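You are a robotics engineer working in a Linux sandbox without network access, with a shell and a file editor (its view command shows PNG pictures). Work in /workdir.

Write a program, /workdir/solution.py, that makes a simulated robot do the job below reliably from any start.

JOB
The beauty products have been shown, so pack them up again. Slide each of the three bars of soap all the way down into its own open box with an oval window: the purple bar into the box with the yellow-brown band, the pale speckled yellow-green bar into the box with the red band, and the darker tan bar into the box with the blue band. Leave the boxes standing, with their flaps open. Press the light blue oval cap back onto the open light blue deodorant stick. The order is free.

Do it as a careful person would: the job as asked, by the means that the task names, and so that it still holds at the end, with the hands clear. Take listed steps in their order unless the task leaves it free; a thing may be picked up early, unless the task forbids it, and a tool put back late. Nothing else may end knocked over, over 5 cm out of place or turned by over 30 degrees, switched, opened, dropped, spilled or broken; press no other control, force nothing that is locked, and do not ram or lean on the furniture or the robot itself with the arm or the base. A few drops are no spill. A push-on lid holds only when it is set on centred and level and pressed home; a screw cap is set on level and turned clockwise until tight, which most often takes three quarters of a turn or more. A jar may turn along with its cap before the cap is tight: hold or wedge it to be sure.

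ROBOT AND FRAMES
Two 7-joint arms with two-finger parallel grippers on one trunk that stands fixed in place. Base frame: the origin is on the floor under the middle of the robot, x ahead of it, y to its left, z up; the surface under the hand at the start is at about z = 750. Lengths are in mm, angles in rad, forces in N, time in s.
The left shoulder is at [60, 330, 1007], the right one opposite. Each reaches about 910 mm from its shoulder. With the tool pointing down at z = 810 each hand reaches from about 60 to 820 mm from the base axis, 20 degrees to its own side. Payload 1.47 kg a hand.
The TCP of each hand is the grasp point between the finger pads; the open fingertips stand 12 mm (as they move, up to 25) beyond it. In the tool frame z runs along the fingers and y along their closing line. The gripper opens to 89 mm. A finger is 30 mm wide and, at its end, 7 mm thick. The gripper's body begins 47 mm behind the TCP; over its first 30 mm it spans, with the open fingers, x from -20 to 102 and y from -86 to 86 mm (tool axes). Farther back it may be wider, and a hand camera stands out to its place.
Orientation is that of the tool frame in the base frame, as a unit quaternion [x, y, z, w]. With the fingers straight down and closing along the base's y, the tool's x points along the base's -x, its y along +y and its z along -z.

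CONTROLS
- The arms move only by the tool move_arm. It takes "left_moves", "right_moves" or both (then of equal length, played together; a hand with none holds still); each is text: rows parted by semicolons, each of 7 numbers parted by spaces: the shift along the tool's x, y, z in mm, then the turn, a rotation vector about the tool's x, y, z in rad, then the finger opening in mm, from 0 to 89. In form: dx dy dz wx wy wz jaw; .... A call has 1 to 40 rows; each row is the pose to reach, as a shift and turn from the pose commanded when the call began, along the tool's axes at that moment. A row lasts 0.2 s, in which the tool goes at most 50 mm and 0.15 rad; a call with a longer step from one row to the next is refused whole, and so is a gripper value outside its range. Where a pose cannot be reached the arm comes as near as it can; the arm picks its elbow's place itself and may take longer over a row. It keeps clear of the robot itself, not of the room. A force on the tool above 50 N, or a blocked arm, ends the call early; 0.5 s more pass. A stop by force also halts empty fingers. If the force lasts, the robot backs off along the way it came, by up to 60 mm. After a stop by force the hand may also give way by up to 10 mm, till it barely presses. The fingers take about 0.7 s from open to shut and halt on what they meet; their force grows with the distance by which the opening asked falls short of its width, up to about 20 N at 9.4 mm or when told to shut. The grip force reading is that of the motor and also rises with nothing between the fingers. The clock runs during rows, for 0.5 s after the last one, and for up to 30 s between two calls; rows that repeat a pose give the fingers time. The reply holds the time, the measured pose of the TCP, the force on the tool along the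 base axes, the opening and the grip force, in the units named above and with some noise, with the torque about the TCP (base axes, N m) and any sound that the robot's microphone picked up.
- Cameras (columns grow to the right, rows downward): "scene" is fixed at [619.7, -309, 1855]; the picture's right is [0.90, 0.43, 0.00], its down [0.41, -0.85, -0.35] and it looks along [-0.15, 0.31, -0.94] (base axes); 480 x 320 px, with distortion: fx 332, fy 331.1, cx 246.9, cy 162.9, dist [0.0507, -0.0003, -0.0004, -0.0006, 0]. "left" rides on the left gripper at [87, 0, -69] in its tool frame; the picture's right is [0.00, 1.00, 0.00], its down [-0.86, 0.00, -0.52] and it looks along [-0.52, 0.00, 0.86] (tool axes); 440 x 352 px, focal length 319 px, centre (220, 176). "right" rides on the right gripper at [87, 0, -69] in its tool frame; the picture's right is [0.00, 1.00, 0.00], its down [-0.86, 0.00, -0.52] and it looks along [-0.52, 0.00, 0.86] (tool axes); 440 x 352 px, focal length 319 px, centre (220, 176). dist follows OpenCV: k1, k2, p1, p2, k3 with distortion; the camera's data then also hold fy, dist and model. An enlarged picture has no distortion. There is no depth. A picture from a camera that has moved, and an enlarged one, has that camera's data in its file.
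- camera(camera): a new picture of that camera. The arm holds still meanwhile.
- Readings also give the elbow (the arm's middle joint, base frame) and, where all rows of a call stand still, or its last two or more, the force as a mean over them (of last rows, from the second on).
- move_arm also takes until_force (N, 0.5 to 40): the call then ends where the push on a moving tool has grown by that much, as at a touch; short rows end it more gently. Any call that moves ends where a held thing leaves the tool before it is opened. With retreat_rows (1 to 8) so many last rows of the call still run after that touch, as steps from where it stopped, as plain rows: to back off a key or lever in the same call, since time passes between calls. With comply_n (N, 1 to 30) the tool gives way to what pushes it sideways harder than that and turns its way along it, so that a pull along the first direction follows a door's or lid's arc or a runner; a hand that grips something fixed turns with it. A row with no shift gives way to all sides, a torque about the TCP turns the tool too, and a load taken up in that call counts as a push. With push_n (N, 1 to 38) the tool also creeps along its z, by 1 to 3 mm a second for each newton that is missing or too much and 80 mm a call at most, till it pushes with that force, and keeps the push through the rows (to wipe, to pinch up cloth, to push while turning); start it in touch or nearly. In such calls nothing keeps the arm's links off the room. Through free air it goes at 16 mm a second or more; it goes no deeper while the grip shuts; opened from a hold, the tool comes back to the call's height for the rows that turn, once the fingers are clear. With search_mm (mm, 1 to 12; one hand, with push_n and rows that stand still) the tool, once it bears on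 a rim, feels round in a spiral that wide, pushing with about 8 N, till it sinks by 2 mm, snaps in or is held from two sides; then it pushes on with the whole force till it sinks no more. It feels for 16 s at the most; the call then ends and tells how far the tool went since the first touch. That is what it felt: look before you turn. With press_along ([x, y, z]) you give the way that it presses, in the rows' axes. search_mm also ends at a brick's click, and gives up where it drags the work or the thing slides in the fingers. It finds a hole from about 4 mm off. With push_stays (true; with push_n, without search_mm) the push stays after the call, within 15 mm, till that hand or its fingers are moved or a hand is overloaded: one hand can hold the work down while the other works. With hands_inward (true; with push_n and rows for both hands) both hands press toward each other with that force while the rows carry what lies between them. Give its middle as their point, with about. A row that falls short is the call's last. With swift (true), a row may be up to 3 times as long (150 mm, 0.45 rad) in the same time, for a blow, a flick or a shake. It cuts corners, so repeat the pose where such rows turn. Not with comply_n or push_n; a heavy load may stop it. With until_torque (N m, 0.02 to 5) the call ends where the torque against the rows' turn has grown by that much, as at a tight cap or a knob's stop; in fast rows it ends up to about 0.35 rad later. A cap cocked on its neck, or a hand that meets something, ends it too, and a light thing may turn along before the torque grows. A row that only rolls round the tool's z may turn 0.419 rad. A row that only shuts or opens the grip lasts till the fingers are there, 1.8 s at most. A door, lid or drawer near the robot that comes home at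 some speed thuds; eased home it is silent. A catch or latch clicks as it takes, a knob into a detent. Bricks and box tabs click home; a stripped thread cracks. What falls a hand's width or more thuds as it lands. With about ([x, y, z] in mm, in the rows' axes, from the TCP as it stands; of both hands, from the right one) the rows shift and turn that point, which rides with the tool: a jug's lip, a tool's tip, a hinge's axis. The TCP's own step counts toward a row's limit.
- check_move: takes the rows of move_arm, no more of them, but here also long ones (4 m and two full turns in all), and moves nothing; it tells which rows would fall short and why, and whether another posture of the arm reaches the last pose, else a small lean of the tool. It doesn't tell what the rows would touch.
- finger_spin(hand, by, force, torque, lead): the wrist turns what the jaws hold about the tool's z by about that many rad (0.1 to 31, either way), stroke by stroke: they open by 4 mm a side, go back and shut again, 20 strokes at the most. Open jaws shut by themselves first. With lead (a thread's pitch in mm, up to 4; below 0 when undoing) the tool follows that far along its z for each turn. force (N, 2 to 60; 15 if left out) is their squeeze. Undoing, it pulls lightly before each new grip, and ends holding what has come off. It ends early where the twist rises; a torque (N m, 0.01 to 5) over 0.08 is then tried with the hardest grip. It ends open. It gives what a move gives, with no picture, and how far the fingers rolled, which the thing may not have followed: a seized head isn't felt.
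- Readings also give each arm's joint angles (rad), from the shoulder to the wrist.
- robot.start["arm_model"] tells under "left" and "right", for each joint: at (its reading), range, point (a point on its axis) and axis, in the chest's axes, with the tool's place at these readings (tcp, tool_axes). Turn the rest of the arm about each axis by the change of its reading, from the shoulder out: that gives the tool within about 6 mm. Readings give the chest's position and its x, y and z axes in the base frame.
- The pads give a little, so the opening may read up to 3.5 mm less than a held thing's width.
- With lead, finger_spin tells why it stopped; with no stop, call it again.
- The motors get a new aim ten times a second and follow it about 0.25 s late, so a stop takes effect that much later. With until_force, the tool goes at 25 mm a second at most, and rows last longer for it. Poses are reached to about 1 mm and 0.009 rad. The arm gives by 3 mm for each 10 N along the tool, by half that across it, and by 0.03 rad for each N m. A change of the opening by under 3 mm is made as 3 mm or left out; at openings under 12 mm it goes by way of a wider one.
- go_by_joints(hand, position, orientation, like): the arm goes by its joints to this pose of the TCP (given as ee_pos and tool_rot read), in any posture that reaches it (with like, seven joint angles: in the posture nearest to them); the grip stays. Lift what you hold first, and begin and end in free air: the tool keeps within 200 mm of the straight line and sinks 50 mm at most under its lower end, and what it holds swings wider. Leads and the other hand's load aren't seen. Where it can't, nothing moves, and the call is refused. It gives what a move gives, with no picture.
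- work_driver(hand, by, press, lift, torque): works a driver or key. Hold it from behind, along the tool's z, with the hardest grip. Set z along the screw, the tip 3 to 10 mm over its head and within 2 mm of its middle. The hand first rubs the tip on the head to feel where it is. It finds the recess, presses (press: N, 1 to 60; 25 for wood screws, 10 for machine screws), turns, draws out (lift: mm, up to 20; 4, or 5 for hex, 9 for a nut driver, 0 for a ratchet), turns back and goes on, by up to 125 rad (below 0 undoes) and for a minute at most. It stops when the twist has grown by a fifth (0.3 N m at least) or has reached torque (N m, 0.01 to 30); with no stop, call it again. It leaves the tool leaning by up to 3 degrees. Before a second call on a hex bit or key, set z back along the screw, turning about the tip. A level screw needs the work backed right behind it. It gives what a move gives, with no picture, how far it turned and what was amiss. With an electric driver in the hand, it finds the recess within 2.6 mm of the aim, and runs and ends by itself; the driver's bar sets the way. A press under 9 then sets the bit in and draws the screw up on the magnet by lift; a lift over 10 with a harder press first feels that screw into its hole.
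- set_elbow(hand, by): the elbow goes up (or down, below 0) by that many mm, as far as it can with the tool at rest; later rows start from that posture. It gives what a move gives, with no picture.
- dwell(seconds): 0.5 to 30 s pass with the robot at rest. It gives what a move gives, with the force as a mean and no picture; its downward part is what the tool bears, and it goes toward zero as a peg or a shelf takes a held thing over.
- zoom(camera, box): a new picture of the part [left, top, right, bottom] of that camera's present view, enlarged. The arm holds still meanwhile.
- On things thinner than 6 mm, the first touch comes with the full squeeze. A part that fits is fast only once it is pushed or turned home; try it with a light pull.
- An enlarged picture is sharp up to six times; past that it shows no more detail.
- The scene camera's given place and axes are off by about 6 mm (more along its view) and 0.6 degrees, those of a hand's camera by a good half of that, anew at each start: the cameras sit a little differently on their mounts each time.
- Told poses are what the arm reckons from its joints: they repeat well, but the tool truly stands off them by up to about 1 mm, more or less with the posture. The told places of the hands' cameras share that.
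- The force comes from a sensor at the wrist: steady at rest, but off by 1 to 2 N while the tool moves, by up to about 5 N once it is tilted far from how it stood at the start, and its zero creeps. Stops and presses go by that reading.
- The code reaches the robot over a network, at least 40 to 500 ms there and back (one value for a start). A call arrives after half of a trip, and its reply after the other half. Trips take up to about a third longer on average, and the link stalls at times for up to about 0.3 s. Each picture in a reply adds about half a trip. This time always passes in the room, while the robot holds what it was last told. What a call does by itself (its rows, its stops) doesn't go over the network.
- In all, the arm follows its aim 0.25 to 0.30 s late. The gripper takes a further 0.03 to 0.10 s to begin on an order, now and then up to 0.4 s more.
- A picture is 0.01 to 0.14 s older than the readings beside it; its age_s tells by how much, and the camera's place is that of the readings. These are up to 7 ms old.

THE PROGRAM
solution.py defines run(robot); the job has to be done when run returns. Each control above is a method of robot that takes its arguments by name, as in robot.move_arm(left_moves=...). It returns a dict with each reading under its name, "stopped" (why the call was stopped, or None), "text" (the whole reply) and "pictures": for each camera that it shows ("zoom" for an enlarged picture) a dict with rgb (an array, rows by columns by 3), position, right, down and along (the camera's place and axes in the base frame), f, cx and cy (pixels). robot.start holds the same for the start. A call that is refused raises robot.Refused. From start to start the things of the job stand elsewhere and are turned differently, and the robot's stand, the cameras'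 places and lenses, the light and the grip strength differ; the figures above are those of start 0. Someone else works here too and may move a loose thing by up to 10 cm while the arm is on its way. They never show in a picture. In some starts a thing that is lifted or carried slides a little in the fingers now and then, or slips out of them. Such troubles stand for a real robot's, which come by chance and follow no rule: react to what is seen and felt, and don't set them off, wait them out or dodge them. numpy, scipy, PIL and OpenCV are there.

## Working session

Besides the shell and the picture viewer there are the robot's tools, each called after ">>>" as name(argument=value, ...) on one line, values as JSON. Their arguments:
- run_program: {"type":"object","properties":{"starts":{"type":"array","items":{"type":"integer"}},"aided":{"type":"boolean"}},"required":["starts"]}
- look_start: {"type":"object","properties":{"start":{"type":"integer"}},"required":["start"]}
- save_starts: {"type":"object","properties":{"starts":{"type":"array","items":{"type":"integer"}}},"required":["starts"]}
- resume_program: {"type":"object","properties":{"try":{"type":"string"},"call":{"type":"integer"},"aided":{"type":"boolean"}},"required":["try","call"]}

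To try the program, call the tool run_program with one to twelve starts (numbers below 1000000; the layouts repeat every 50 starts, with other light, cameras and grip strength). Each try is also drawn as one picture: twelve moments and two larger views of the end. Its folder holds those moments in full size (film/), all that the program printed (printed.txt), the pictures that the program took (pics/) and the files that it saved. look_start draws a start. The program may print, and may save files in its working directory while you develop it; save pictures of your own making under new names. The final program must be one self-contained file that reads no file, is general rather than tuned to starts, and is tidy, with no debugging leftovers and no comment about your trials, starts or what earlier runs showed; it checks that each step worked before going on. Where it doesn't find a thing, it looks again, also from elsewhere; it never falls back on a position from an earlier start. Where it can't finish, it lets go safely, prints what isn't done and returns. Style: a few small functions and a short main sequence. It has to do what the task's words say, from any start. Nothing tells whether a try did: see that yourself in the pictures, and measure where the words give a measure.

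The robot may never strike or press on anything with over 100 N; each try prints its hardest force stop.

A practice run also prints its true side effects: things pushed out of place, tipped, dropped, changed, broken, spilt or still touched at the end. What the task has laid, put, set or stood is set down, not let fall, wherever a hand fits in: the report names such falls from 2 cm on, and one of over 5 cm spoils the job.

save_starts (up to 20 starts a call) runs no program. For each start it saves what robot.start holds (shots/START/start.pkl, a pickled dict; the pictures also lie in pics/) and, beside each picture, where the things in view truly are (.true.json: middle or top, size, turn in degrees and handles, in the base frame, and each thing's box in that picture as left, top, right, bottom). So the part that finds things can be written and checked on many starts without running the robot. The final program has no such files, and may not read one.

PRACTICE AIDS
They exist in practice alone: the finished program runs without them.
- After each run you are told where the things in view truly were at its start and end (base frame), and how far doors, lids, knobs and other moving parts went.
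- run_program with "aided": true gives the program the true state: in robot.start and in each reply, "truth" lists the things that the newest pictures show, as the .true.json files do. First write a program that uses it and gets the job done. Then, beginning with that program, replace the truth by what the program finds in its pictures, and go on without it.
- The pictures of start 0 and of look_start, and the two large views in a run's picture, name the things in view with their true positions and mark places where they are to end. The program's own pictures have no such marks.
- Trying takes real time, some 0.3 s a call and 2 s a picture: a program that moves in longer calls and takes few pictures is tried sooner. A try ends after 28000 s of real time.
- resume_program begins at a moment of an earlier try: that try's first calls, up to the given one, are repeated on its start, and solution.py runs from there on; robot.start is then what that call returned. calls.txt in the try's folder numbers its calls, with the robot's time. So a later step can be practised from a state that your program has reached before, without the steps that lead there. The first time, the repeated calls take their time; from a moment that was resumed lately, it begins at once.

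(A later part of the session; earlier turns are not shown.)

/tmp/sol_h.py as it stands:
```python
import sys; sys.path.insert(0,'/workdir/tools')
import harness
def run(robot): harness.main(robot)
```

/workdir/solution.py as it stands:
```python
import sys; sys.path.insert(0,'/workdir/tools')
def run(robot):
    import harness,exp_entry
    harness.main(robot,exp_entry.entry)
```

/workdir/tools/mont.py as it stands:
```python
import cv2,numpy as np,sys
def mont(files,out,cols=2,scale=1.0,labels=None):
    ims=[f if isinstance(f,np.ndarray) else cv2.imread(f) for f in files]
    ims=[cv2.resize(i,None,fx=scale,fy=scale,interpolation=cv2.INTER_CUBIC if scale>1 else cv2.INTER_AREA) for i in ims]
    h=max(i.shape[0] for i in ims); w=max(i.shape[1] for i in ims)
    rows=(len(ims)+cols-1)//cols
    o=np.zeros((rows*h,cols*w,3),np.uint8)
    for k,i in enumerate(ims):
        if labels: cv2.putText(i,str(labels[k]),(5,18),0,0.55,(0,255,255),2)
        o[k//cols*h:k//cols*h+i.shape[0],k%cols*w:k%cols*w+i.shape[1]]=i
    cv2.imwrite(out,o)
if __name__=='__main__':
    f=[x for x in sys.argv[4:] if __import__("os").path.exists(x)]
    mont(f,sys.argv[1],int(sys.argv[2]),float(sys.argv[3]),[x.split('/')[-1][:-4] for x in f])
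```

>>> run_program(starts=[69,76,97,53], aided=true)

```text
start 69: the program ran to its end; ended at 427 s after 240 calls; force stops 0; side effects: deodorant/cap is still touched; picture: runs/022_start69/film.png
truly, at the start (base frame, mm): lavender soap middle [225.0, -42.0, 778.0], turned -5.0 degrees; lavender soap box top [438.0, -49.0, 752.0], turned -129.0 degrees; mint soap middle [248.0, -117.0, 778.0], turned -33.0 degrees; mint soap box top [670.0, -80.0, 752.0], turned -67.0 degrees; oatmeal soap middle [364.0, 221.0, 778.0], turned -82.0 degrees; oatmeal soap box top [514.0, 67.0, 752.0], turned -156.0 degrees; deodorant stick middle [647.0, 97.0, 802.0], turned 139.0 degrees; lavender soap box flap middle [462.0, -69.0, 823.0], turned to 160.0 degrees (shut 0.0, open 160.0); lavender soap box middle [438.0, -49.0, 783.0], turned -129.0 degrees; oatmeal soap box flap middle [527.0, 39.0, 823.0], turned to 160.0 degrees (shut 0.0, open 160.0); mint soap box flap middle [698.0, -68.0, 823.0], turned to 160.0 degrees (shut 0.0, open 160.0); face sponge box flap middle [685.0, -247.0, 854.0], turned to -0.0 degrees (shut 0.0, open 160.0); perfume vial middle [521.0, -257.0, 758.0], turned -93.0 degrees; mint soap box middle [670.0, -80.0, 783.0], turned -67.0 degrees; oatmeal soap box middle [514.0, 67.0, 783.0], turned -156.0 degrees; perfume cap middle [565.0, -259.0, 758.0], turned -93.0 degrees
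truly, at the end (base frame, mm): lavender soap middle [225.0, -42.0, 778.0], turned -5.0 degrees; lavender soap box top [438.0, -49.0, 752.0], turned -129.0 degrees; mint soap middle [248.0, -117.0, 778.0], turned -33.0 degrees; mint soap box top [670.0, -80.0, 752.0], turned -67.0 degrees; oatmeal soap middle [364.0, 221.0, 778.0], turned -82.0 degrees; oatmeal soap box top [514.0, 67.0, 752.0], turned -156.0 degrees; deodorant stick middle [649.0, 99.0, 802.0], turned 141.0 degrees; deodorant cap middle [648.0, 98.0, 882.0], turned 141.0 degrees; face oil box flap middle [778.0, 121.0, 844.0], turned to -0.0 degrees (shut 0.0, open 160.0); oil dropper middle [750.0, 159.0, 802.0], turned -76.0 degrees; oatmeal soap box flap middle [527.0, 39.0, 823.0], turned to 160.0 degrees (shut 0.0, open 160.0); face oil box middle [778.0, 121.0, 796.0], turned -81.0 degrees; face oil bottle middle [750.0, 159.0, 780.0], turned -76.0 degrees; mint soap box flap middle [698.0, -68.0, 823.0], turned to 160.0 degrees (shut 0.0, open 160.0); foundation cap middle [737.0, 239.0, 820.0], turned -82.0 degrees; oatmeal soap box middle [514.0, 67.0, 783.0], turned -156.0 degrees
truly, parts that move: lavender soap box flap turns from 0 (shut) to 160 (open) degrees: 160 at the start, 160 to 160 on the way, 160 at the end; oatmeal soap box flap turns from 0 (shut) to 160 (open) degrees: 160 at the start, 160 to 160 on the way, 160 at the end; mint soap box flap turns from 0 (shut) to 160 (open) degrees: 160 at the start, 160 to 160 on the way, 160 at the end; face sponge box flap turns from 0 (shut) to 160 (open) degrees: -0 at the start, -0 to -0 on the way, -0 at the end; yellow cage lid turns from 0 (shut) to 105 (open) degrees: -0 at the start, -0 to -0 on the way, -0 at the end; black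 cage lid turns from 0 (shut) to 105 (open) degrees: -0 at the start, -0 to -0 on the way, -0 at the end; perfume sample box flap turns from 0 (shut) to 160 (open) degrees: 0 at the start, 0 to 0 on the way, 0 at the end; face oil box flap turns from 0 (shut) to 160 (open) degrees: -0 at the start, -0 to -0 on the way, -0 at the end
{'S': '--+------', 'A': '+++++-+-+-+-+', 'C': '+-+++-++--+-+'}
BAD[225.0, -42.0, 778.0] BAD[248.0, -117.0, 778.0] BAD[364.0, 221.0, 778.0] BAD[648.0, 99.0, 882.0] cpu 5

start 76: the program ran to its end; ended at 341 s after 231 calls; force stops 0; side effects: deodorant was pushed out of place; deodorant/cap is still touched; picture: runs/022_start76/film.png
truly, at the start (base frame, mm): lavender soap middle [455.0, 51.0, 778.0], turned -41.0 degrees; mint soap middle [477.0, -247.0, 778.0], turned 44.0 degrees; mint soap box top [615.0, -62.0, 752.0], turned -90.0 degrees; oatmeal soap middle [327.0, 155.0, 778.0], turned -138.0 degrees; oatmeal soap box top [710.0, 99.0, 752.0], turned 150.0 degrees; deodorant stick middle [672.0, 209.0, 802.0], turned 92.0 degrees; deodorant cap middle [570.0, 240.0, 767.0], turned -90.0 degrees; mint soap box flap middle [646.0, -62.0, 823.0], turned to 160.0 degrees (shut 0.0, open 160.0); mint soap box middle [615.0, -62.0, 783.0], turned -90.0 degrees; oatmeal soap box flap middle [694.0, 72.0, 823.0], turned to 160.0 degrees (shut 0.0, open 160.0); body butter jar lid middle [717.0, 310.0, 808.0], turned -76.0 degrees; oatmeal soap box middle [710.0, 99.0, 783.0], turned 150.0 degrees; perfume vial middle [621.0, -207.0, 758.0], turned -93.0 degrees; body butter jar middle [717.0, 310.0, 780.0], turned -76.0 degrees; lavender soap box flap middle [716.0, -37.0, 823.0], turned to 160.0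 degrees (shut 0.0, open 160.0); perfume sample box flap middle [623.0, -261.0, 759.0], turned to 0.0 degrees (shut 0.0, open 160.0)
truly, at the end (base frame, mm): lavender soap middle [455.0, 51.0, 778.0], turned -41.0 degrees; mint soap middle [477.0, -247.0, 778.0], turned 44.0 degrees; mint soap box top [615.0, -62.0, 752.0], turned -90.0 degrees; oatmeal soap middle [327.0, 155.0, 778.0], turned -138.0 degrees; deodorant stick middle [666.0, 266.0, 802.0], turned 85.0 degrees; deodorant cap middle [683.0, 265.0, 894.0], turned -98.0 degrees; body butter jar lid middle [717.0, 310.0, 808.0], turned -76.0 degrees; body butter jar middle [717.0, 310.0, 780.0], turned -76.0 degrees; foundation cap middle [837.0, 289.0, 820.0], turned -82.0 degrees; oil dropper middle [850.0, 209.0, 802.0], turned -76.0 degrees; primer tube middle [838.0, 331.0, 804.0], turned 101.0 degrees; foundation bottle middle [837.0, 289.0, 788.0], turned -82.0 degrees; oatmeal soap box flap middle [694.0, 72.0, 823.0], turned to 160.0 degrees (shut 0.0, open 160.0); oatmeal soap box middle [710.0, 99.0, 783.0], turned 150.0 degrees; face oil bottle middle [850.0, 209.0, 780.0], turned -76.0 degrees; face oil box flap middle [878.0, 171.0, 844.0], turned to -0.0 degrees (shut 0.0, open 160.0)
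truly, parts that move: mint soap box flap turns from 0 (shut) to 160 (open) degrees: 160 at the start, 160 to 160 on the way, 160 at the end; oatmeal soap box flap turns from 0 (shut) to 160 (open) degrees: 160 at the start, 160 to 160 on the way, 160 at the end; lavender soap box flap turns from 0 (shut) to 160 (open) degrees: 160 at the start, 160 to 160 on the way, 160 at the end; perfume sample box flap turns from 0 (shut) to 160 (open) degrees: 0 at the start, 0 to 0 on the way, 0 at the end; yellow cage lid turns from 0 (shut) to 105 (open) degrees: -0 at the start, -0 to -0 on the way, -0 at the end; face oil box flap turns from 0 (shut) to 160 (open) degrees: -0 at the start, -0 to -0 on the way, -0 at the end
{'S': '---------', 'A': '-------------', 'C': '-------------'}
BAD[455.0, 51.0, 778.0] BAD[477.0, -247.0, 778.0] BAD[327.0, 155.0, 778.0] BAD[683.0, 266.0, 894.0] cpu 5

start 97: the program ran to its end; ended at 317 s after 150 calls; force stops 0; side effects: oatmeal soap box was pushed out of place; mint soap box was pushed out of place; oatmeal soap is still touched; picture: runs/022_start97/film.png
truly, at the start (base frame, mm): lavender soap middle [379.0, -110.0, 778.0], turned 125.0 degrees; lavender soap box top [706.0, -9.0, 752.0], turned 154.0 degrees; mint soap middle [294.0, -380.0, 778.0], turned -175.0 degrees; mint soap box top [581.0, -94.0, 752.0], turned 159.0 degrees; oatmeal soap middle [282.0, -25.0, 778.0], turned -144.0 degrees; oatmeal soap box top [689.0, -138.0, 752.0], turned -60.0 degrees; deodorant stick middle [820.0, 216.0, 802.0], turned 123.0 degrees; deodorant cap middle [470.0, 190.0, 767.0], turned -90.0 degrees; body butter jar lid middle [617.0, 260.0, 808.0], turned -76.0 degrees; body butter jar middle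 [617.0, 260.0, 780.0], turned -76.0 degrees; mint soap box flap middle [570.0, -123.0, 823.0], turned to 160.0 degrees (shut 0.0, open 160.0); foundation cap middle [737.0, 239.0, 820.0], turned -82.0 degrees; mint soap box middle [581.0, -94.0, 783.0], turned 159.0 degrees; oil dropper middle [750.0, 159.0, 802.0], turned -76.0 degrees; lavender soap box flap middle [692.0, -37.0, 823.0], turned to 160.0 degrees (shut 0.0, open 160.0); perfume vial middle [521.0, -257.0, 758.0], turned -93.0 degrees
truly, at the end (base frame, mm): lavender soap middle [379.0, -110.0, 778.0], turned 125.0 degrees; lavender soap box top [706.0, -9.0, 752.0], turned 154.0 degrees; mint soap middle [294.0, -380.0, 778.0], turned -175.0 degrees; mint soap box top [509.0, -83.0, 752.0], turned 170.0 degrees; oatmeal soap middle [598.0, -113.0, 912.0], turned 129.0 degrees; deodorant stick middle [820.0, 216.0, 802.0], turned 123.0 degrees; oatmeal soap box flap middle [617.0, -94.0, 823.0], turned to 160.0 degrees (shut 0.0, open 160.0); oatmeal soap box middle [593.0, -113.0, 783.0], turned -51.0 degrees; lavender soap box flap middle [692.0, -37.0, 823.0], turned to 160.0 degrees (shut 0.0, open 160.0); face sponge box flap middle [685.0, -247.0, 854.0], turned to -0.0 degrees (shut 0.0, open 160.0); mint soap box middle [509.0, -83.0, 783.0], turned 170.0 degrees; face sponge box middle [682.0, -248.0, 809.0], turned -80.0 degrees; lavender soap box middle [706.0, -9.0, 783.0], turned 154.0 degrees; face sponge middle [757.0, -183.0, 765.0]; perfume sample box middle [563.0, -313.0, 759.0], turned 87.0 degrees; big roller stone middle [684.0, -317.0, 761.0], turned to 1.0 degrees (shut 0.0, open 360.0)
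truly, parts that move: mint soap box flap turns from 0 (shut) to 160 (open) degrees: 160 at the start, 160 to 160 on the way, 160 at the end; lavender soap box flap turns from 0 (shut) to 160 (open) degrees: 160 at the start, 160 to 160 on the way, 160 at the end; perfume sample box flap turns from 0 (shut) to 160 (open) degrees: 0 at the start, 0 to 0 on the way, 0 at the end; face sponge box flap turns from 0 (shut) to 160 (open) degrees: -0 at the start, -0 to -0 on the way, -0 at the end; yellow cage lid turns from 0 (shut) to 105 (open) degrees: -0 at the start, -0 to -0 on the way, -0 at the end; oatmeal soap box flap turns from 0 (shut) to 160 (open) degrees: 160 at the start, 160 to 160 on the way, 160 at the end; citrus perfume spray head slides from 0 (shut) to 2 (open) mm: -0 at the start, -0 to -0 on the way, -0 at the end; face oil box flap turns from 0 (shut) to 160 (open) degrees: -0 at the start, -0 to -0 on the way, -0 at the end
Traceback (most recent call last):
  File "/workdir/tools/harness.py", line 51, in main
    try: (entry or sol.run)(spy)
         ~~~~~~~~~~~~~~~~~~^^^^^
  File "/workdir/tools/exp_entry.py", line 28, in entry
    locate(arm,tg,path(present_grip(arm),lv.pose,corner,'S',(0,0))[-1]); lv=lv._replace(pose=tg.pose@rel)
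    ~~~~~~^^^^^^^^^^^^^^^^^^^^^^^^^^^^^^^^^^^^^^^^^^^^^^^^^^^^^^^^^^^^^
  File "/workdir/tools/sol.py", line 810, in locate
    raise Trouble(f"the {thing.name} is not where it was")
sol.Trouble: the blue box is not where it was

BAD[379.0, -110.0, 778.0] BAD[294.0, -380.0, 778.0] BAD[598.0, -113.0, 912.0] BAD[470.0, 190.0, 767.0] cpu 6

start 53: the program ran to its end; ended at 27 s after 19 calls; force stops 0; side effects: none; picture: runs/022_start53/film.png
truly, at the start (base frame, mm): lavender soap middle [499.0, -138.0, 778.0], turned 134.0 degrees; lavender soap box top [724.0, -76.0, 752.0], turned 100.0 degrees; mint soap middle [431.0, -294.0, 778.0], turned -12.0 degrees; mint soap box top [558.0, -38.0, 752.0], turned 151.0 degrees; oatmeal soap middle [362.0, -25.0, 778.0], turned -170.0 degrees; oatmeal soap box top [584.0, -215.0, 752.0], turned 166.0 degrees; deodorant stick middle [760.0, -174.0, 802.0], turned 164.0 degrees; oatmeal soap box flap middle [577.0, -245.0, 823.0], turned to 160.0 degrees (shut 0.0, open 160.0); deodorant cap middle [570.0, 140.0, 767.0], turned -90.0 degrees; oatmeal soap box middle [584.0, -215.0, 783.0], turned 166.0 degrees; mint soap box flap middle [543.0, -65.0, 823.0], turned to 160.0 degrees (shut 0.0, open 160.0); mint soap box middle [558.0, -38.0, 783.0], turned 151.0 degrees; perfume vial middle [621.0, -307.0, 758.0], turned -93.0 degrees; perfume sample box flap middle [623.0, -361.0, 759.0], turned to 0.0 degrees (shut 0.0, open 160.0); body butter jar lid middle [717.0, 210.0, 808.0], turned -76.0 degrees; perfume cap middle [665.0, -309.0, 758.0], turned -93.0 degrees
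truly, at the end (base frame, mm): lavender soap middle [499.0, -138.0, 778.0], turned 134.0 degrees; lavender soap box top [724.0, -76.0, 752.0], turned 100.0 degrees; mint soap middle [431.0, -294.0, 778.0], turned -12.0 degrees; mint soap box top [558.0, -38.0, 752.0], turned 151.0 degrees; oatmeal soap middle [370.0, -24.0, 778.0], turned -168.0 degrees; oatmeal soap box top [584.0, -215.0, 752.0], turned 166.0 degrees; deodorant stick middle [760.0, -174.0, 802.0], turned 164.0 degrees; mint soap box flap middle [543.0, -65.0, 823.0], turned to 160.0 degrees (shut 0.0, open 160.0); mint soap box middle [558.0, -38.0, 783.0], turned 151.0 degrees; deodorant cap middle [570.0, 140.0, 767.0], turned -90.0 degrees; oatmeal soap box middle [584.0, -215.0, 783.0], turned 166.0 degrees; oatmeal soap box flap middle [577.0, -245.0, 823.0], turned to 160.0 degrees (shut 0.0, open 160.0); lavender soap box flap middle [693.0, -81.0, 823.0], turned to 160.0 degrees (shut 0.0, open 160.0); lavender soap box middle [724.0, -76.0, 783.0], turned 100.0 degrees; perfume vial middle [621.0, -307.0, 758.0], turned -93.0 degrees; body butter jar lid middle [717.0, 210.0, 808.0], turned -76.0 degrees
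truly, parts that move: oatmeal soap box flap turns from 0 (shut) to 160 (open) degrees: 160 at the start, 160 to 160 on the way, 160 at the end; mint soap box flap turns from 0 (shut) to 160 (open) degrees: 160 at the start, 160 to 160 on the way, 160 at the end; perfume sample box flap turns from 0 (shut) to 160 (open) degrees: 0 at the start, 0 to 0 on the way, 0 at the end; yellow cage hook turns from 0 (shut) to 80 (open) degrees: -0 at the start, -0 to -0 on the way, -0 at the end; lavender soap box flap turns from 0 (shut) to 160 (open) degrees: 160 at the start, 160 to 160 on the way, 160 at the end; face sponge box flap turns from 0 (shut) to 160 (open) degrees: -0 at the start, -0 to -0 on the way, -0 at the end
{}
    ~~~~^^^^^^
  File "/workdir/tools/sol.py", line 1040, in pick
    arm.move(outside, high, stride=12)
    ~~~~~~~~^^^^^^^^^^^^^^^^^^^^^^^^^^
  File "/workdir/tools/sol.py", line 573, in move
    return all(self.play(poses[i:i + 40], **options) for i in range(0, len(poses), 40))
  File "/workdir/tools/sol.py", line 573, in <genexpr>
    return all(self.play(poses[i:i + 40], **options) for i in range(0, len(poses), 40))
               ~~~~~~~~~^^^^^^^^^^^^^^^^^^^^^^^^^^^^
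  File "/workdir/tools/sol.py", line 564, in play
    return self.follow(self.robot.move_arm(**{f"{self.side}_moves": rows}, **options), poses[-1])
           ~~~~~~~~~~~^^^^^^^^^^^^^^^^^^^^^^^^^^^^^^^^^^^^^^^^^^^^^^^^^^^^^^^^^^^^^^^^^^^^^^^^^^^
  File "/workdir/tools/sol.py", line 558, in follow
    raise Trouble(f"the {name} has slipped out of the fingers")
sol.Trouble: the tan soap has slipped out of the fingers

BAD[499.0, -138.0, 778.0] BAD[431.0, -294.0, 778.0] BAD[370.0, -24.0, 778.0] BAD[570.0, 140.0, 767.0] cpu 3
```

```bash
cd /workdir && cp /tmp/sol_h.py solution.py; for s in 69 76 97; do echo $s; grep -a "held\|calibrate" runs/022_start$s/dbg.txt | cut -d' ' -f4- | cut -c1-140; grep -a trial runs/022_start$s/dbg.txt | cut -d' ' -f5- | sed 's/True/+/;s/False/-/;s/ row //;s/, /,/' | head -27 | tr '\n' ';'; echo; done; a=runs/022_start76; b=runs/022_start97; python tools/mont.py view/m.png 4 0.7 $a/film/0[1-3]* $a/film/08* $(ls $a/d*locate.jpg | sed -n '2p;3p;4p;8p') $(ls $b/d*locate.jpg | tail -4)
```

```text
69
calibrate left [ 1.44  1.08 -2.82 -0.29  0.13 -0.01]
held 0.94 [ 0.26  1.46 -3.43 -0.01 -0.    0.42] belief  vs deodorant cap [ 0.9  1.2 -1.1] dyaw -0.1 tilt 0
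calibrate left [-0.4   0.97 -2.8  -0.29  0.33  0.07]
held 0.92 [-0.04 -0.09  0.1  -0.01  0.31  0.06] belief  vs deodorant cap [ 1.8  0.  -1.5] dyaw 0.2 tilt 0
held 0.92 [-0.05 -0.09  0.1  -0.01  0.29  0.07] belief  vs deodorant cap [ 1.6 -0.4 -0.8] dyaw -0.3 tilt 0
held 0.92 [ 0.   -0.09  0.09 -0.01  0.29  0.08] belief  vs deodorant cap [ 0.9 -0.1 -0.6] dyaw -0.0 tilt 0
held 0.92 [ 0.05 -0.09  0.1  -0.01  0.26  0.09] belief  vs deodorant cap [ 1.  -0.3 -1.6] dyaw 0.0 tilt 0
held 0.92 [ 0.04 -0.09  0.1  -0.01  0.31  0.07] belief  vs deodorant cap [ 1.4  0.1 -0.6] dyaw 0.0 tilt 0
held 0.91 [ 0.09 -0.08  0.09 -0.01  0.23  0.08] belief  vs deodorant cap [ 1.8  0.  -0.7] dyaw 0.1 tilt 1
held 0.91 [ 0.12 -0.1   0.08 -0.01  0.25  0.09] belief  vs deodorant cap [ 1.7 -0.3 -1.1] dyaw -0.0 tilt 0
held 0.91 [ 0.14 -0.09  0.06 -0.01  0.22  0.09] belief  vs deodorant cap [ 1.7 -0.5 -0.7] dyaw 0.1 tilt 0
held 0.91 [ 0.21 -0.1   0.05 -0.01  0.23  0.13] belief  vs deodorant cap [ 1.9 -0.5 -1.6] dyaw 0.2 tilt 0
held 0.90 [ 0.26 -0.1   0.02 -0.01  0.17  0.13] belief  vs deodorant cap [ 1.4  0.1 -0.5] dyaw -0.4 tilt 0
held 0.91 [ 0.26 -0.09  0.02 -0.01  0.22  0.13] belief  vs deodorant cap [ 1.7 -0.3 -1. ] dyaw -0.6 tilt 0
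held 0.91 [ 0.3  -0.1   0.02 -0.01  0.21  0.13] belief  vs deodorant cap [ 1.8 -0.2 -0.8] dyaw -0.5 tilt 0
held 0.91 [ 0.34 -0.1   0.   -0.01  0.16  0.16] belief  vs deodorant cap [ 1.6  0.1 -0.8] dyaw 0.2 tilt 0
held 0.90 [ 0.33 -0.09  0.   -0.01  0.18  0.13] belief  vs deodorant cap [ 1.6 -0.4 -1.4] dyaw -0.3 tilt 0
held 0.90 [ 0.37 -0.09 -0.   -0.01  0.14  0.16] belief  vs deodorant cap [ 2.   0.  -0.8] dyaw -0.6 tilt 1
held 0.90 [ 0.4  -0.09 -0.02 -0.01  0.18  0.18] belief  vs deodorant cap [ 1.2 -0.1 -1.5] dyaw -0.3 tilt 1
held 0.90 [ 0.41 -0.1  -0.03 -0.01  0.16  0.16] belief  vs deodorant cap [ 1.2 -0.4 -0.9] dyaw -0.7 tilt 0
held 0.91 [ 0.47 -0.11 -0.05 -0.01  0.14  0.2 ] belief  vs deodorant cap [ 1.5 -0.1 -0.6] dyaw -0.6 tilt 0
held 0.91 [ 0.54 -0.1  -0.08 -0.01  0.15  0.22] belief  vs deodorant cap [ 1.4 -0.2 -0.8] dyaw -0.3 tilt 0
held 0.91 [ 0.53 -0.1  -0.07 -0.01  0.17  0.19] belief  vs deodorant cap [ 2.  -0.1 -0.7] dyaw -0.3 tilt 0
held 0.90 [ 0.58 -0.1  -0.09 -0.01  0.13  0.2 ] belief  vs deodorant cap [ 2.  -0.1 -0.8] dyaw 0.2 tilt 0
held 0.91 [ 0.62 -0.1  -0.1  -0.01  0.13  0.21] belief  vs deodorant cap [ 1.6 -0.5 -1. ] dyaw -0.5 tilt 1
held 0.91 [ 0.61 -0.09 -0.08 -0.01  0.14  0.18] belief  vs deodorant cap [ 1.6 -0.6 -0.7] dyaw -0.4 tilt 1
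held 0.90 [ 0.65 -0.1  -0.07 -0.01  0.05  0.19] belief  vs deodorant cap [ 2.2 -0.9 -1. ] dyaw -0.5 tilt 1
held 0.91 [ 0.67 -0.09 -0.08 -0.01  0.11  0.19] belief  vs deodorant cap [ 1.7 -0.8 -1.2] dyaw -0.6 tilt 1
held 0.90 [ 0.67 -0.1  -0.07 -0.01  0.04  0.19] belief  vs deodorant cap [ 2.4 -0.3 -1.1] dyaw -0.7 tilt 1
held 0.90 [ 0.72 -0.09 -0.09 -0.01  0.03  0.2 ] belief  vs deodorant cap [ 1.5 -0.1 -0.7] dyaw 0.0 tilt 1
held 0.88 [ 0.76 -0.1  -0.11 -0.01 -0.01  0.2 ] belief  vs deodorant cap [ 1.6 -0.9 -0.7] dyaw -0.4 tilt 1
held 0.89 [ 0.79 -0.1  -0.12 -0.01  0.07  0.22] belief  vs deodorant cap [ 2.1 -0.4 -1.4] dyaw -0.6 tilt 1
held 0.89 [ 0.85 -0.1  -0.14 -0.01  0.08  0.23] belief  vs deodorant cap [ 1.7 -0.8 -0.8] dyaw -0.4 tilt 1
held 0.90 [ 0.9  -0.1  -0.17 -0.01  0.03  0.24] belief  vs deodorant cap [ 2.2 -0.6 -1.3] dyaw -0.3 tilt 1
held 0.89 [ 0.91 -0.09 -0.15 -0.01  0.04  0.25] belief  vs deodorant cap [ 1.5 -0.4 -0.5] dyaw -0.4 tilt 1
held 0.90 [ 0.95 -0.1  -0.18 -0.01  0.06  0.26] belief  vs deodorant cap [ 1.7 -0.7 -0.7] dyaw -0.8 tilt 1
held 0.90 [ 0.97 -0.1  -0.18 -0.01  0.    0.27] belief  vs deodorant cap [ 1.6 -0.3 -0.8] dyaw -0.8 tilt 1
held 0.89 [ 1.01 -0.1  -0.18 -0.01 -0.04  0.29] belief  vs deodorant cap [ 1.9 -0.8 -0.6] dyaw -0.1 tilt 1
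S (0,0) - 12.110;A (0,0) + -0.7 ;C (0,0) + -0.8 ;S (1.3,0) - 12.110;A (1.3,0) + 0.5 ;C (1.3,0) - 11.636;S (-1.3,0) + -1.2 ;A (-1.3,0) + -0.0 ;C (-1.3,0) + 0.1 ;S (0,1.3) - 12.310;A (0,1.3) + -0.2 ;C (0,1.3) + 0.1 ;S (0,-1.3) - 12.010;A (0,-1.3) + 0.4 ;C (0,-1.3) + -0.2 ;S (2.7,0) - 12.410;A (2.7,0) - 11.926;C (2.7,0) - 10.633;S (-2.7,0) - 12.111;A (-2.7,0) + 0.4 ;C (-2.7,0) + 0.3 ;S (0,2.7) - 12.410;A (0,2.7) - 10.828;C (0,2.7) + 0.3 ;S (0,-2.7) - 12.412;A (0,-2.7) + -0.8 ;C (0,-2.7) - 11.034;
76
calibrate left [-1.16  5.26  2.55 -0.03  0.01  0.02]
held 0.90 [ 1.62 -0.85 -3.02  0.4   0.02 -0.03] belief  vs deodorant cap [-0.7  0.6 -0.6] dyaw 0.3 tilt 1
calibrate left [-3.18  5.21  2.55 -0.02  0.24  0.14]
held 0.90 [ 0.05  0.03 -0.1   0.1   0.02  0.07] belief  vs deodorant cap [-0.4 -0.3 -1. ] dyaw -0.1 tilt 1
held 0.90 [ 0.05  0.03 -0.1   0.08  0.02  0.06] belief  vs deodorant cap [-1.2  0.  -0.9] dyaw 0.9 tilt 1
held 0.91 [ 0.04  0.14 -0.12  0.13  0.02  0.08] belief  vs deodorant cap [-0.7 -0.  -1.2] dyaw -0.0 tilt 1
held 0.91 [ 0.05  0.22 -0.1   0.05  0.02  0.08] belief  vs deodorant cap [-1.5  0.3 -1.3] dyaw 0.6 tilt 2
held 0.92 [ 0.06  0.22 -0.13  0.08  0.02  0.08] belief  vs deodorant cap [-1.3 -0.1 -1. ] dyaw 0.2 tilt 1
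held 0.91 [ 0.04  0.33 -0.16  0.13  0.02  0.07] belief  vs deodorant cap [-1.3 -0.3 -1.2] dyaw 0.3 tilt 2
held 0.91 [ 0.04  0.4  -0.13  0.07  0.02  0.07] belief  vs deodorant cap [-0.8  0.4 -0.4] dyaw 0.8 tilt 1
held 0.91 [ 0.05  0.4  -0.13  0.06  0.02  0.08] belief  vs deodorant cap [-1.3 -0.1 -1.3] dyaw 0.2 tilt 1
held 0.91 [ 0.05  0.5  -0.15  0.06  0.02  0.06] belief  vs deodorant cap [-1.1  0.4 -1. ] dyaw 0.6 tilt 1
held 0.93 [ 0.05  0.56 -0.16  0.05  0.02  0.06] belief  vs deodorant cap [-1.5  0.3 -0.4] dyaw 0.6 tilt 1
held 0.91 [ 0.04  0.55 -0.19  0.07  0.02  0.05] belief  vs deodorant cap [-1.4  0.  -0.7] dyaw 0.1 tilt 1
held 0.93 [ 0.04  0.61 -0.2   0.05  0.02  0.08] belief  vs deodorant cap [-1.2  0.4 -0.4] dyaw 0.6 tilt 1
held 0.90 [ 0.04  0.67 -0.22  0.02  0.02  0.07] belief  vs deodorant cap [-1.   0.5 -0.2] dyaw 0.5 tilt 1
held 0.90 [ 0.04  0.67 -0.25  0.06  0.02  0.05] belief  vs deodorant cap [-1.3 -0.  -1.2] dyaw 0.0 tilt 1
held 0.91 [ 0.03  0.74 -0.26  0.06  0.02  0.03] belief  vs deodorant cap [-1.1  0.  -0.1] dyaw 0.4 tilt 1
held 0.90 [ 0.03  0.78 -0.3   0.07  0.02  0.05] belief  vs deodorant cap [-1.2  0.7 -0.1] dyaw -0.1 tilt 2
held 0.89 [ 0.03  0.78 -0.3   0.05  0.02  0.03] belief  vs deodorant cap [-0.9 -0.3 -0.8] dyaw 0.3 tilt 1
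held 0.90 [ 0.04  0.81 -0.37  0.06  0.02  0.04] belief  vs deodorant cap [-1.3  0.5 -0.7] dyaw 0.4 tilt 1
held 0.91 [ 0.04  0.88 -0.36  0.03  0.02  0.04] belief  vs deodorant cap [-1.8  0.6 -0.3] dyaw 0.1 tilt 0
held 0.91 [ 0.04  0.89 -0.33  0.01  0.02  0.03] belief  vs deodorant cap [-1.3  0.3 -0.2] dyaw 0.6 tilt 1
held 0.90 [ 0.03  0.94 -0.4   0.04  0.02 -0.  ] belief  vs deodorant cap [-1.3 -0.2  0.1] dyaw 0.9 tilt 1
held 0.90 [ 0.03  0.98 -0.48  0.07  0.02  0.01] belief  vs deodorant cap [-1.4  0.2 -0.1] dyaw 0.8 tilt 1
held 0.90 [ 0.03  0.98 -0.48  0.06  0.02  0.  ] belief  vs deodorant cap [-1.3  0.7  0.1] dyaw 0.8 tilt 1
held 0.90 [ 0.03  1.01 -0.55  0.06  0.01 -0.02] belief  vs deodorant cap [-1.3  0.4 -0.7] dyaw 0.8 tilt 1
held 0.90 [ 0.03  1.07 -0.57  0.08  0.02 -0.02] belief  vs deodorant cap [-1.3  0.2 -0. ] dyaw 0.8 tilt 1
held 0.91 [ 0.04  1.06 -0.58  0.06  0.02 -0.01] belief  vs deodorant cap [-1.5 -0.2 -0.5] dyaw 0.8 tilt 1
held 0.90 [ 0.04  1.11 -0.63  0.11  0.02 -0.04] belief  vs deodorant cap [-1.5  0.4 -0.3] dyaw 0.9 tilt 1
held 0.91 [ 0.04  1.15 -0.68  0.09  0.01 -0.05] belief  vs deodorant cap [-1.6  0.3 -0.8] dyaw 0.8 tilt 1
held 0.89 [ 0.01  1.18 -0.65  0.03  0.01 -0.06] belief  vs deodorant cap [-1.6  0.1 -0.6] dyaw 0.8 tilt 1
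held 0.91 [ 0.03  1.22 -0.68 -0.    0.01 -0.1 ] belief  vs deodorant cap [-1.7 -0.1 -0.3] dyaw 0.2 tilt 1
held 0.90 [ 0.02  0.04 -0.04  0.    0.02 -0.02] belief  vs deodorant cap [-0.8 -0.2 -0.8] dyaw 0.0 tilt 1
held 0.91 [ 0.02  0.08 -0.08 -0.01  0.02 -0.04] belief  vs deodorant cap [-0.3 -0.3 -0.8] dyaw 0.6 tilt 0
held 0.94 [ 0.01  0.12 -0.12  0.02  0.01 -0.04] belief  vs deodorant cap [-0.5  0.4 -0.4] dyaw -0.1 tilt 1
held 0.93 [ 0.02  0.14 -0.22  0.08  0.01 -0.04] belief  vs deodorant cap [-1.4  0.8 -0.9] dyaw 0.0 tilt 1
held 0.91 [ 0.03  0.17 -0.26  0.08  0.01 -0.06] belief  vs deodorant cap [-0.7  0.4 -1.2] dyaw 0.2 tilt 1
S (0,0) - 12.510;A (0,0) - 13.221;C (0,0) - 11.031;S (1.3,0) - 12.910;A (1.3,0) - 13.020;C (1.3,0) - 10.835;S (-1.3,0) - 13.19 ;A (-1.3,0) - 12.120;C (-1.3,0) - 11.335;S (0,1.3) - 12.89 ;A (0,1.3) - 12.121;C (0,1.3) - 11.617;S (0,-1.3) - 12.88 ;A (0,-1.3) - 13.219;C (0,-1.3) - 10.834;S (2.7,0) - 12.810;A (2.7,0) - 12.624;C (2.7,0) - 10.519;S (-2.7,0) - 13.09 ;A (-2.7,0) - 14.018;C (-2.7,0) - 12.817;S (0,2.7) - 12.99 ;A (0,2.7) - 13.520;C (0,2.7) - 11.717;S (0,-2.7) - 13.19 ;A (0,-2.7) - 13.320;C (0,-2.7) - 11.415;
97
calibrate right [-2.32 -1.63 -4.13  0.02 -0.04 -0.  ]
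held 0.93 [ 0.18  0.62 -1.71 -0.36  0.06 -0.03] belief  vs oatmeal soap [ 1.2 -1.1  0.7] dyaw -0.7 tilt 0
calibrate right [-2.04 -1.64 -4.13  0.03 -0.07 -0.02]
held 0.87 [-0.06 -0.06  0.16  0.3   0.04 -0.02] belief  vs oatmeal soap [-0.8 -0.2  0.6] dyaw -0.1 tilt 0
held 0.90 [-0.09 -0.07  0.13  0.29  0.04 -0.  ] belief  vs oatmeal soap [-0.7 -0.2  0.6] dyaw -0.1 tilt 0
held 0.84 [-0.06 -0.18  0.13  0.26  0.05 -0.02] belief  vs oatmeal soap [-0.3 -0.2  0. ] dyaw -0.5 tilt 0
held 0.85 [-0.06 -0.18  0.09  0.28  0.04 -0.02] belief  vs oatmeal soap [-0.5 -0.9  0.6] dyaw 0.1 tilt 0
held 0.87 [-0.06 -0.19  0.04  0.18  0.03 -0.03] belief  vs oatmeal soap [-1.1 -0.7  1.3] dyaw -0.4 tilt 0
held 0.87 [-0.05 -0.17  0.01  0.22  0.04 -0.04] belief  vs oatmeal soap [-0.4  0.   0.2] dyaw -0.7 tilt 0
held 0.87 [-0.08 -0.2  -0.02  0.19  0.06 -0.04] belief  vs oatmeal soap [-0.4 -0.8  1. ] dyaw -0.1 tilt 0
held 0.88 [-0.1  -0.2  -0.05  0.19  0.06 -0.04] belief  vs oatmeal soap [-0.4 -0.8  0.6] dyaw -0.2 tilt 0
held 0.89 [-0.11 -0.17 -0.08  0.22  0.06 -0.03] belief  vs oatmeal soap [-0.7 -1.   0.7] dyaw -0.7 tilt 0
held 0.87 [-0.12 -0.16 -0.12  0.23  0.06 -0.02] belief  vs oatmeal soap [-1.1 -0.6  1.3] dyaw 0.1 tilt 0
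held 0.88 [-0.08 -0.14 -0.15  0.22  0.05 -0.01] belief  vs oatmeal soap [-0.9 -1.   0.5] dyaw -0.5 tilt 0
held 0.88 [-0.08 -0.17 -0.22  0.19  0.05 -0.03] belief  vs oatmeal soap [-1.1 -0.4  0.9] dyaw -0.1 tilt 0
held 0.89 [-0.06 -0.16 -0.26  0.19  0.05 -0.03] belief  vs oatmeal soap [-0.2 -0.2  1.2] dyaw -0.3 tilt 0
held 0.87 [-0.03 -0.22 -0.25  0.17  0.04 -0.04] belief  vs oatmeal soap [-0.2 -0.1  1.2] dyaw 0.1 tilt 0
held 0.88 [-0.06 -0.13 -0.31  0.23  0.05 -0.02] belief  vs oatmeal soap [-0.1 -1.   1. ] dyaw 0.1 tilt 0
held 0.89 [-0.08 -0.15 -0.32  0.22  0.06 -0.03] belief  vs oatmeal soap [-0.9 -1.2  1.4] dyaw -0.4 tilt 0
held 0.91 [-0.1  -0.03 -0.38  0.35  0.06 -0.01] belief  vs oatmeal soap [-0.2 -0.3  0.6] dyaw 0.1 tilt 0
held 0.90 [-0.1  -0.06 -0.41  0.3   0.06 -0.02] belief  vs oatmeal soap [-0.7 -0.3  0.8] dyaw -0.3 tilt 0
held 0.90 [-0.12 -0.01 -0.45  0.38  0.08 -0.02] belief  vs oatmeal soap [-0.9 -0.7  0.4] dyaw -0.5 tilt 0
held 0.89 [-0.11 -0.1  -0.46  0.28  0.08 -0.04] belief  vs oatmeal soap [-0.6 -0.8  1.6] dyaw -0.4 tilt 0
A (0,0) + 0.1 ;B (0,0) + -0.6 ;A (1.3,0) + 0.0 ;B (1.3,0) + 0.0 ;A (-1.3,0) + -0.3 ;B (-1.3,0) + -0.4 ;A (0,1.3) + 0.0 ;B (0,1.3) + -0.1 ;A (0,-1.3) + 0.2 ;B (0,-1.3) + -0.4 ;A (2.7,0) - 18.111;B (2.7,0) + -0.8 ;A (-2.7,0) + -0.2 ;B (-2.7,0) + -1.4 ;A (0,2.7) + -1.0 ;B (0,2.7) - 18.410;A (0,-2.7) + 0.0 ;B (0,-2.7) + -0.1 ;A (2,2) + 0.4 ;
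```

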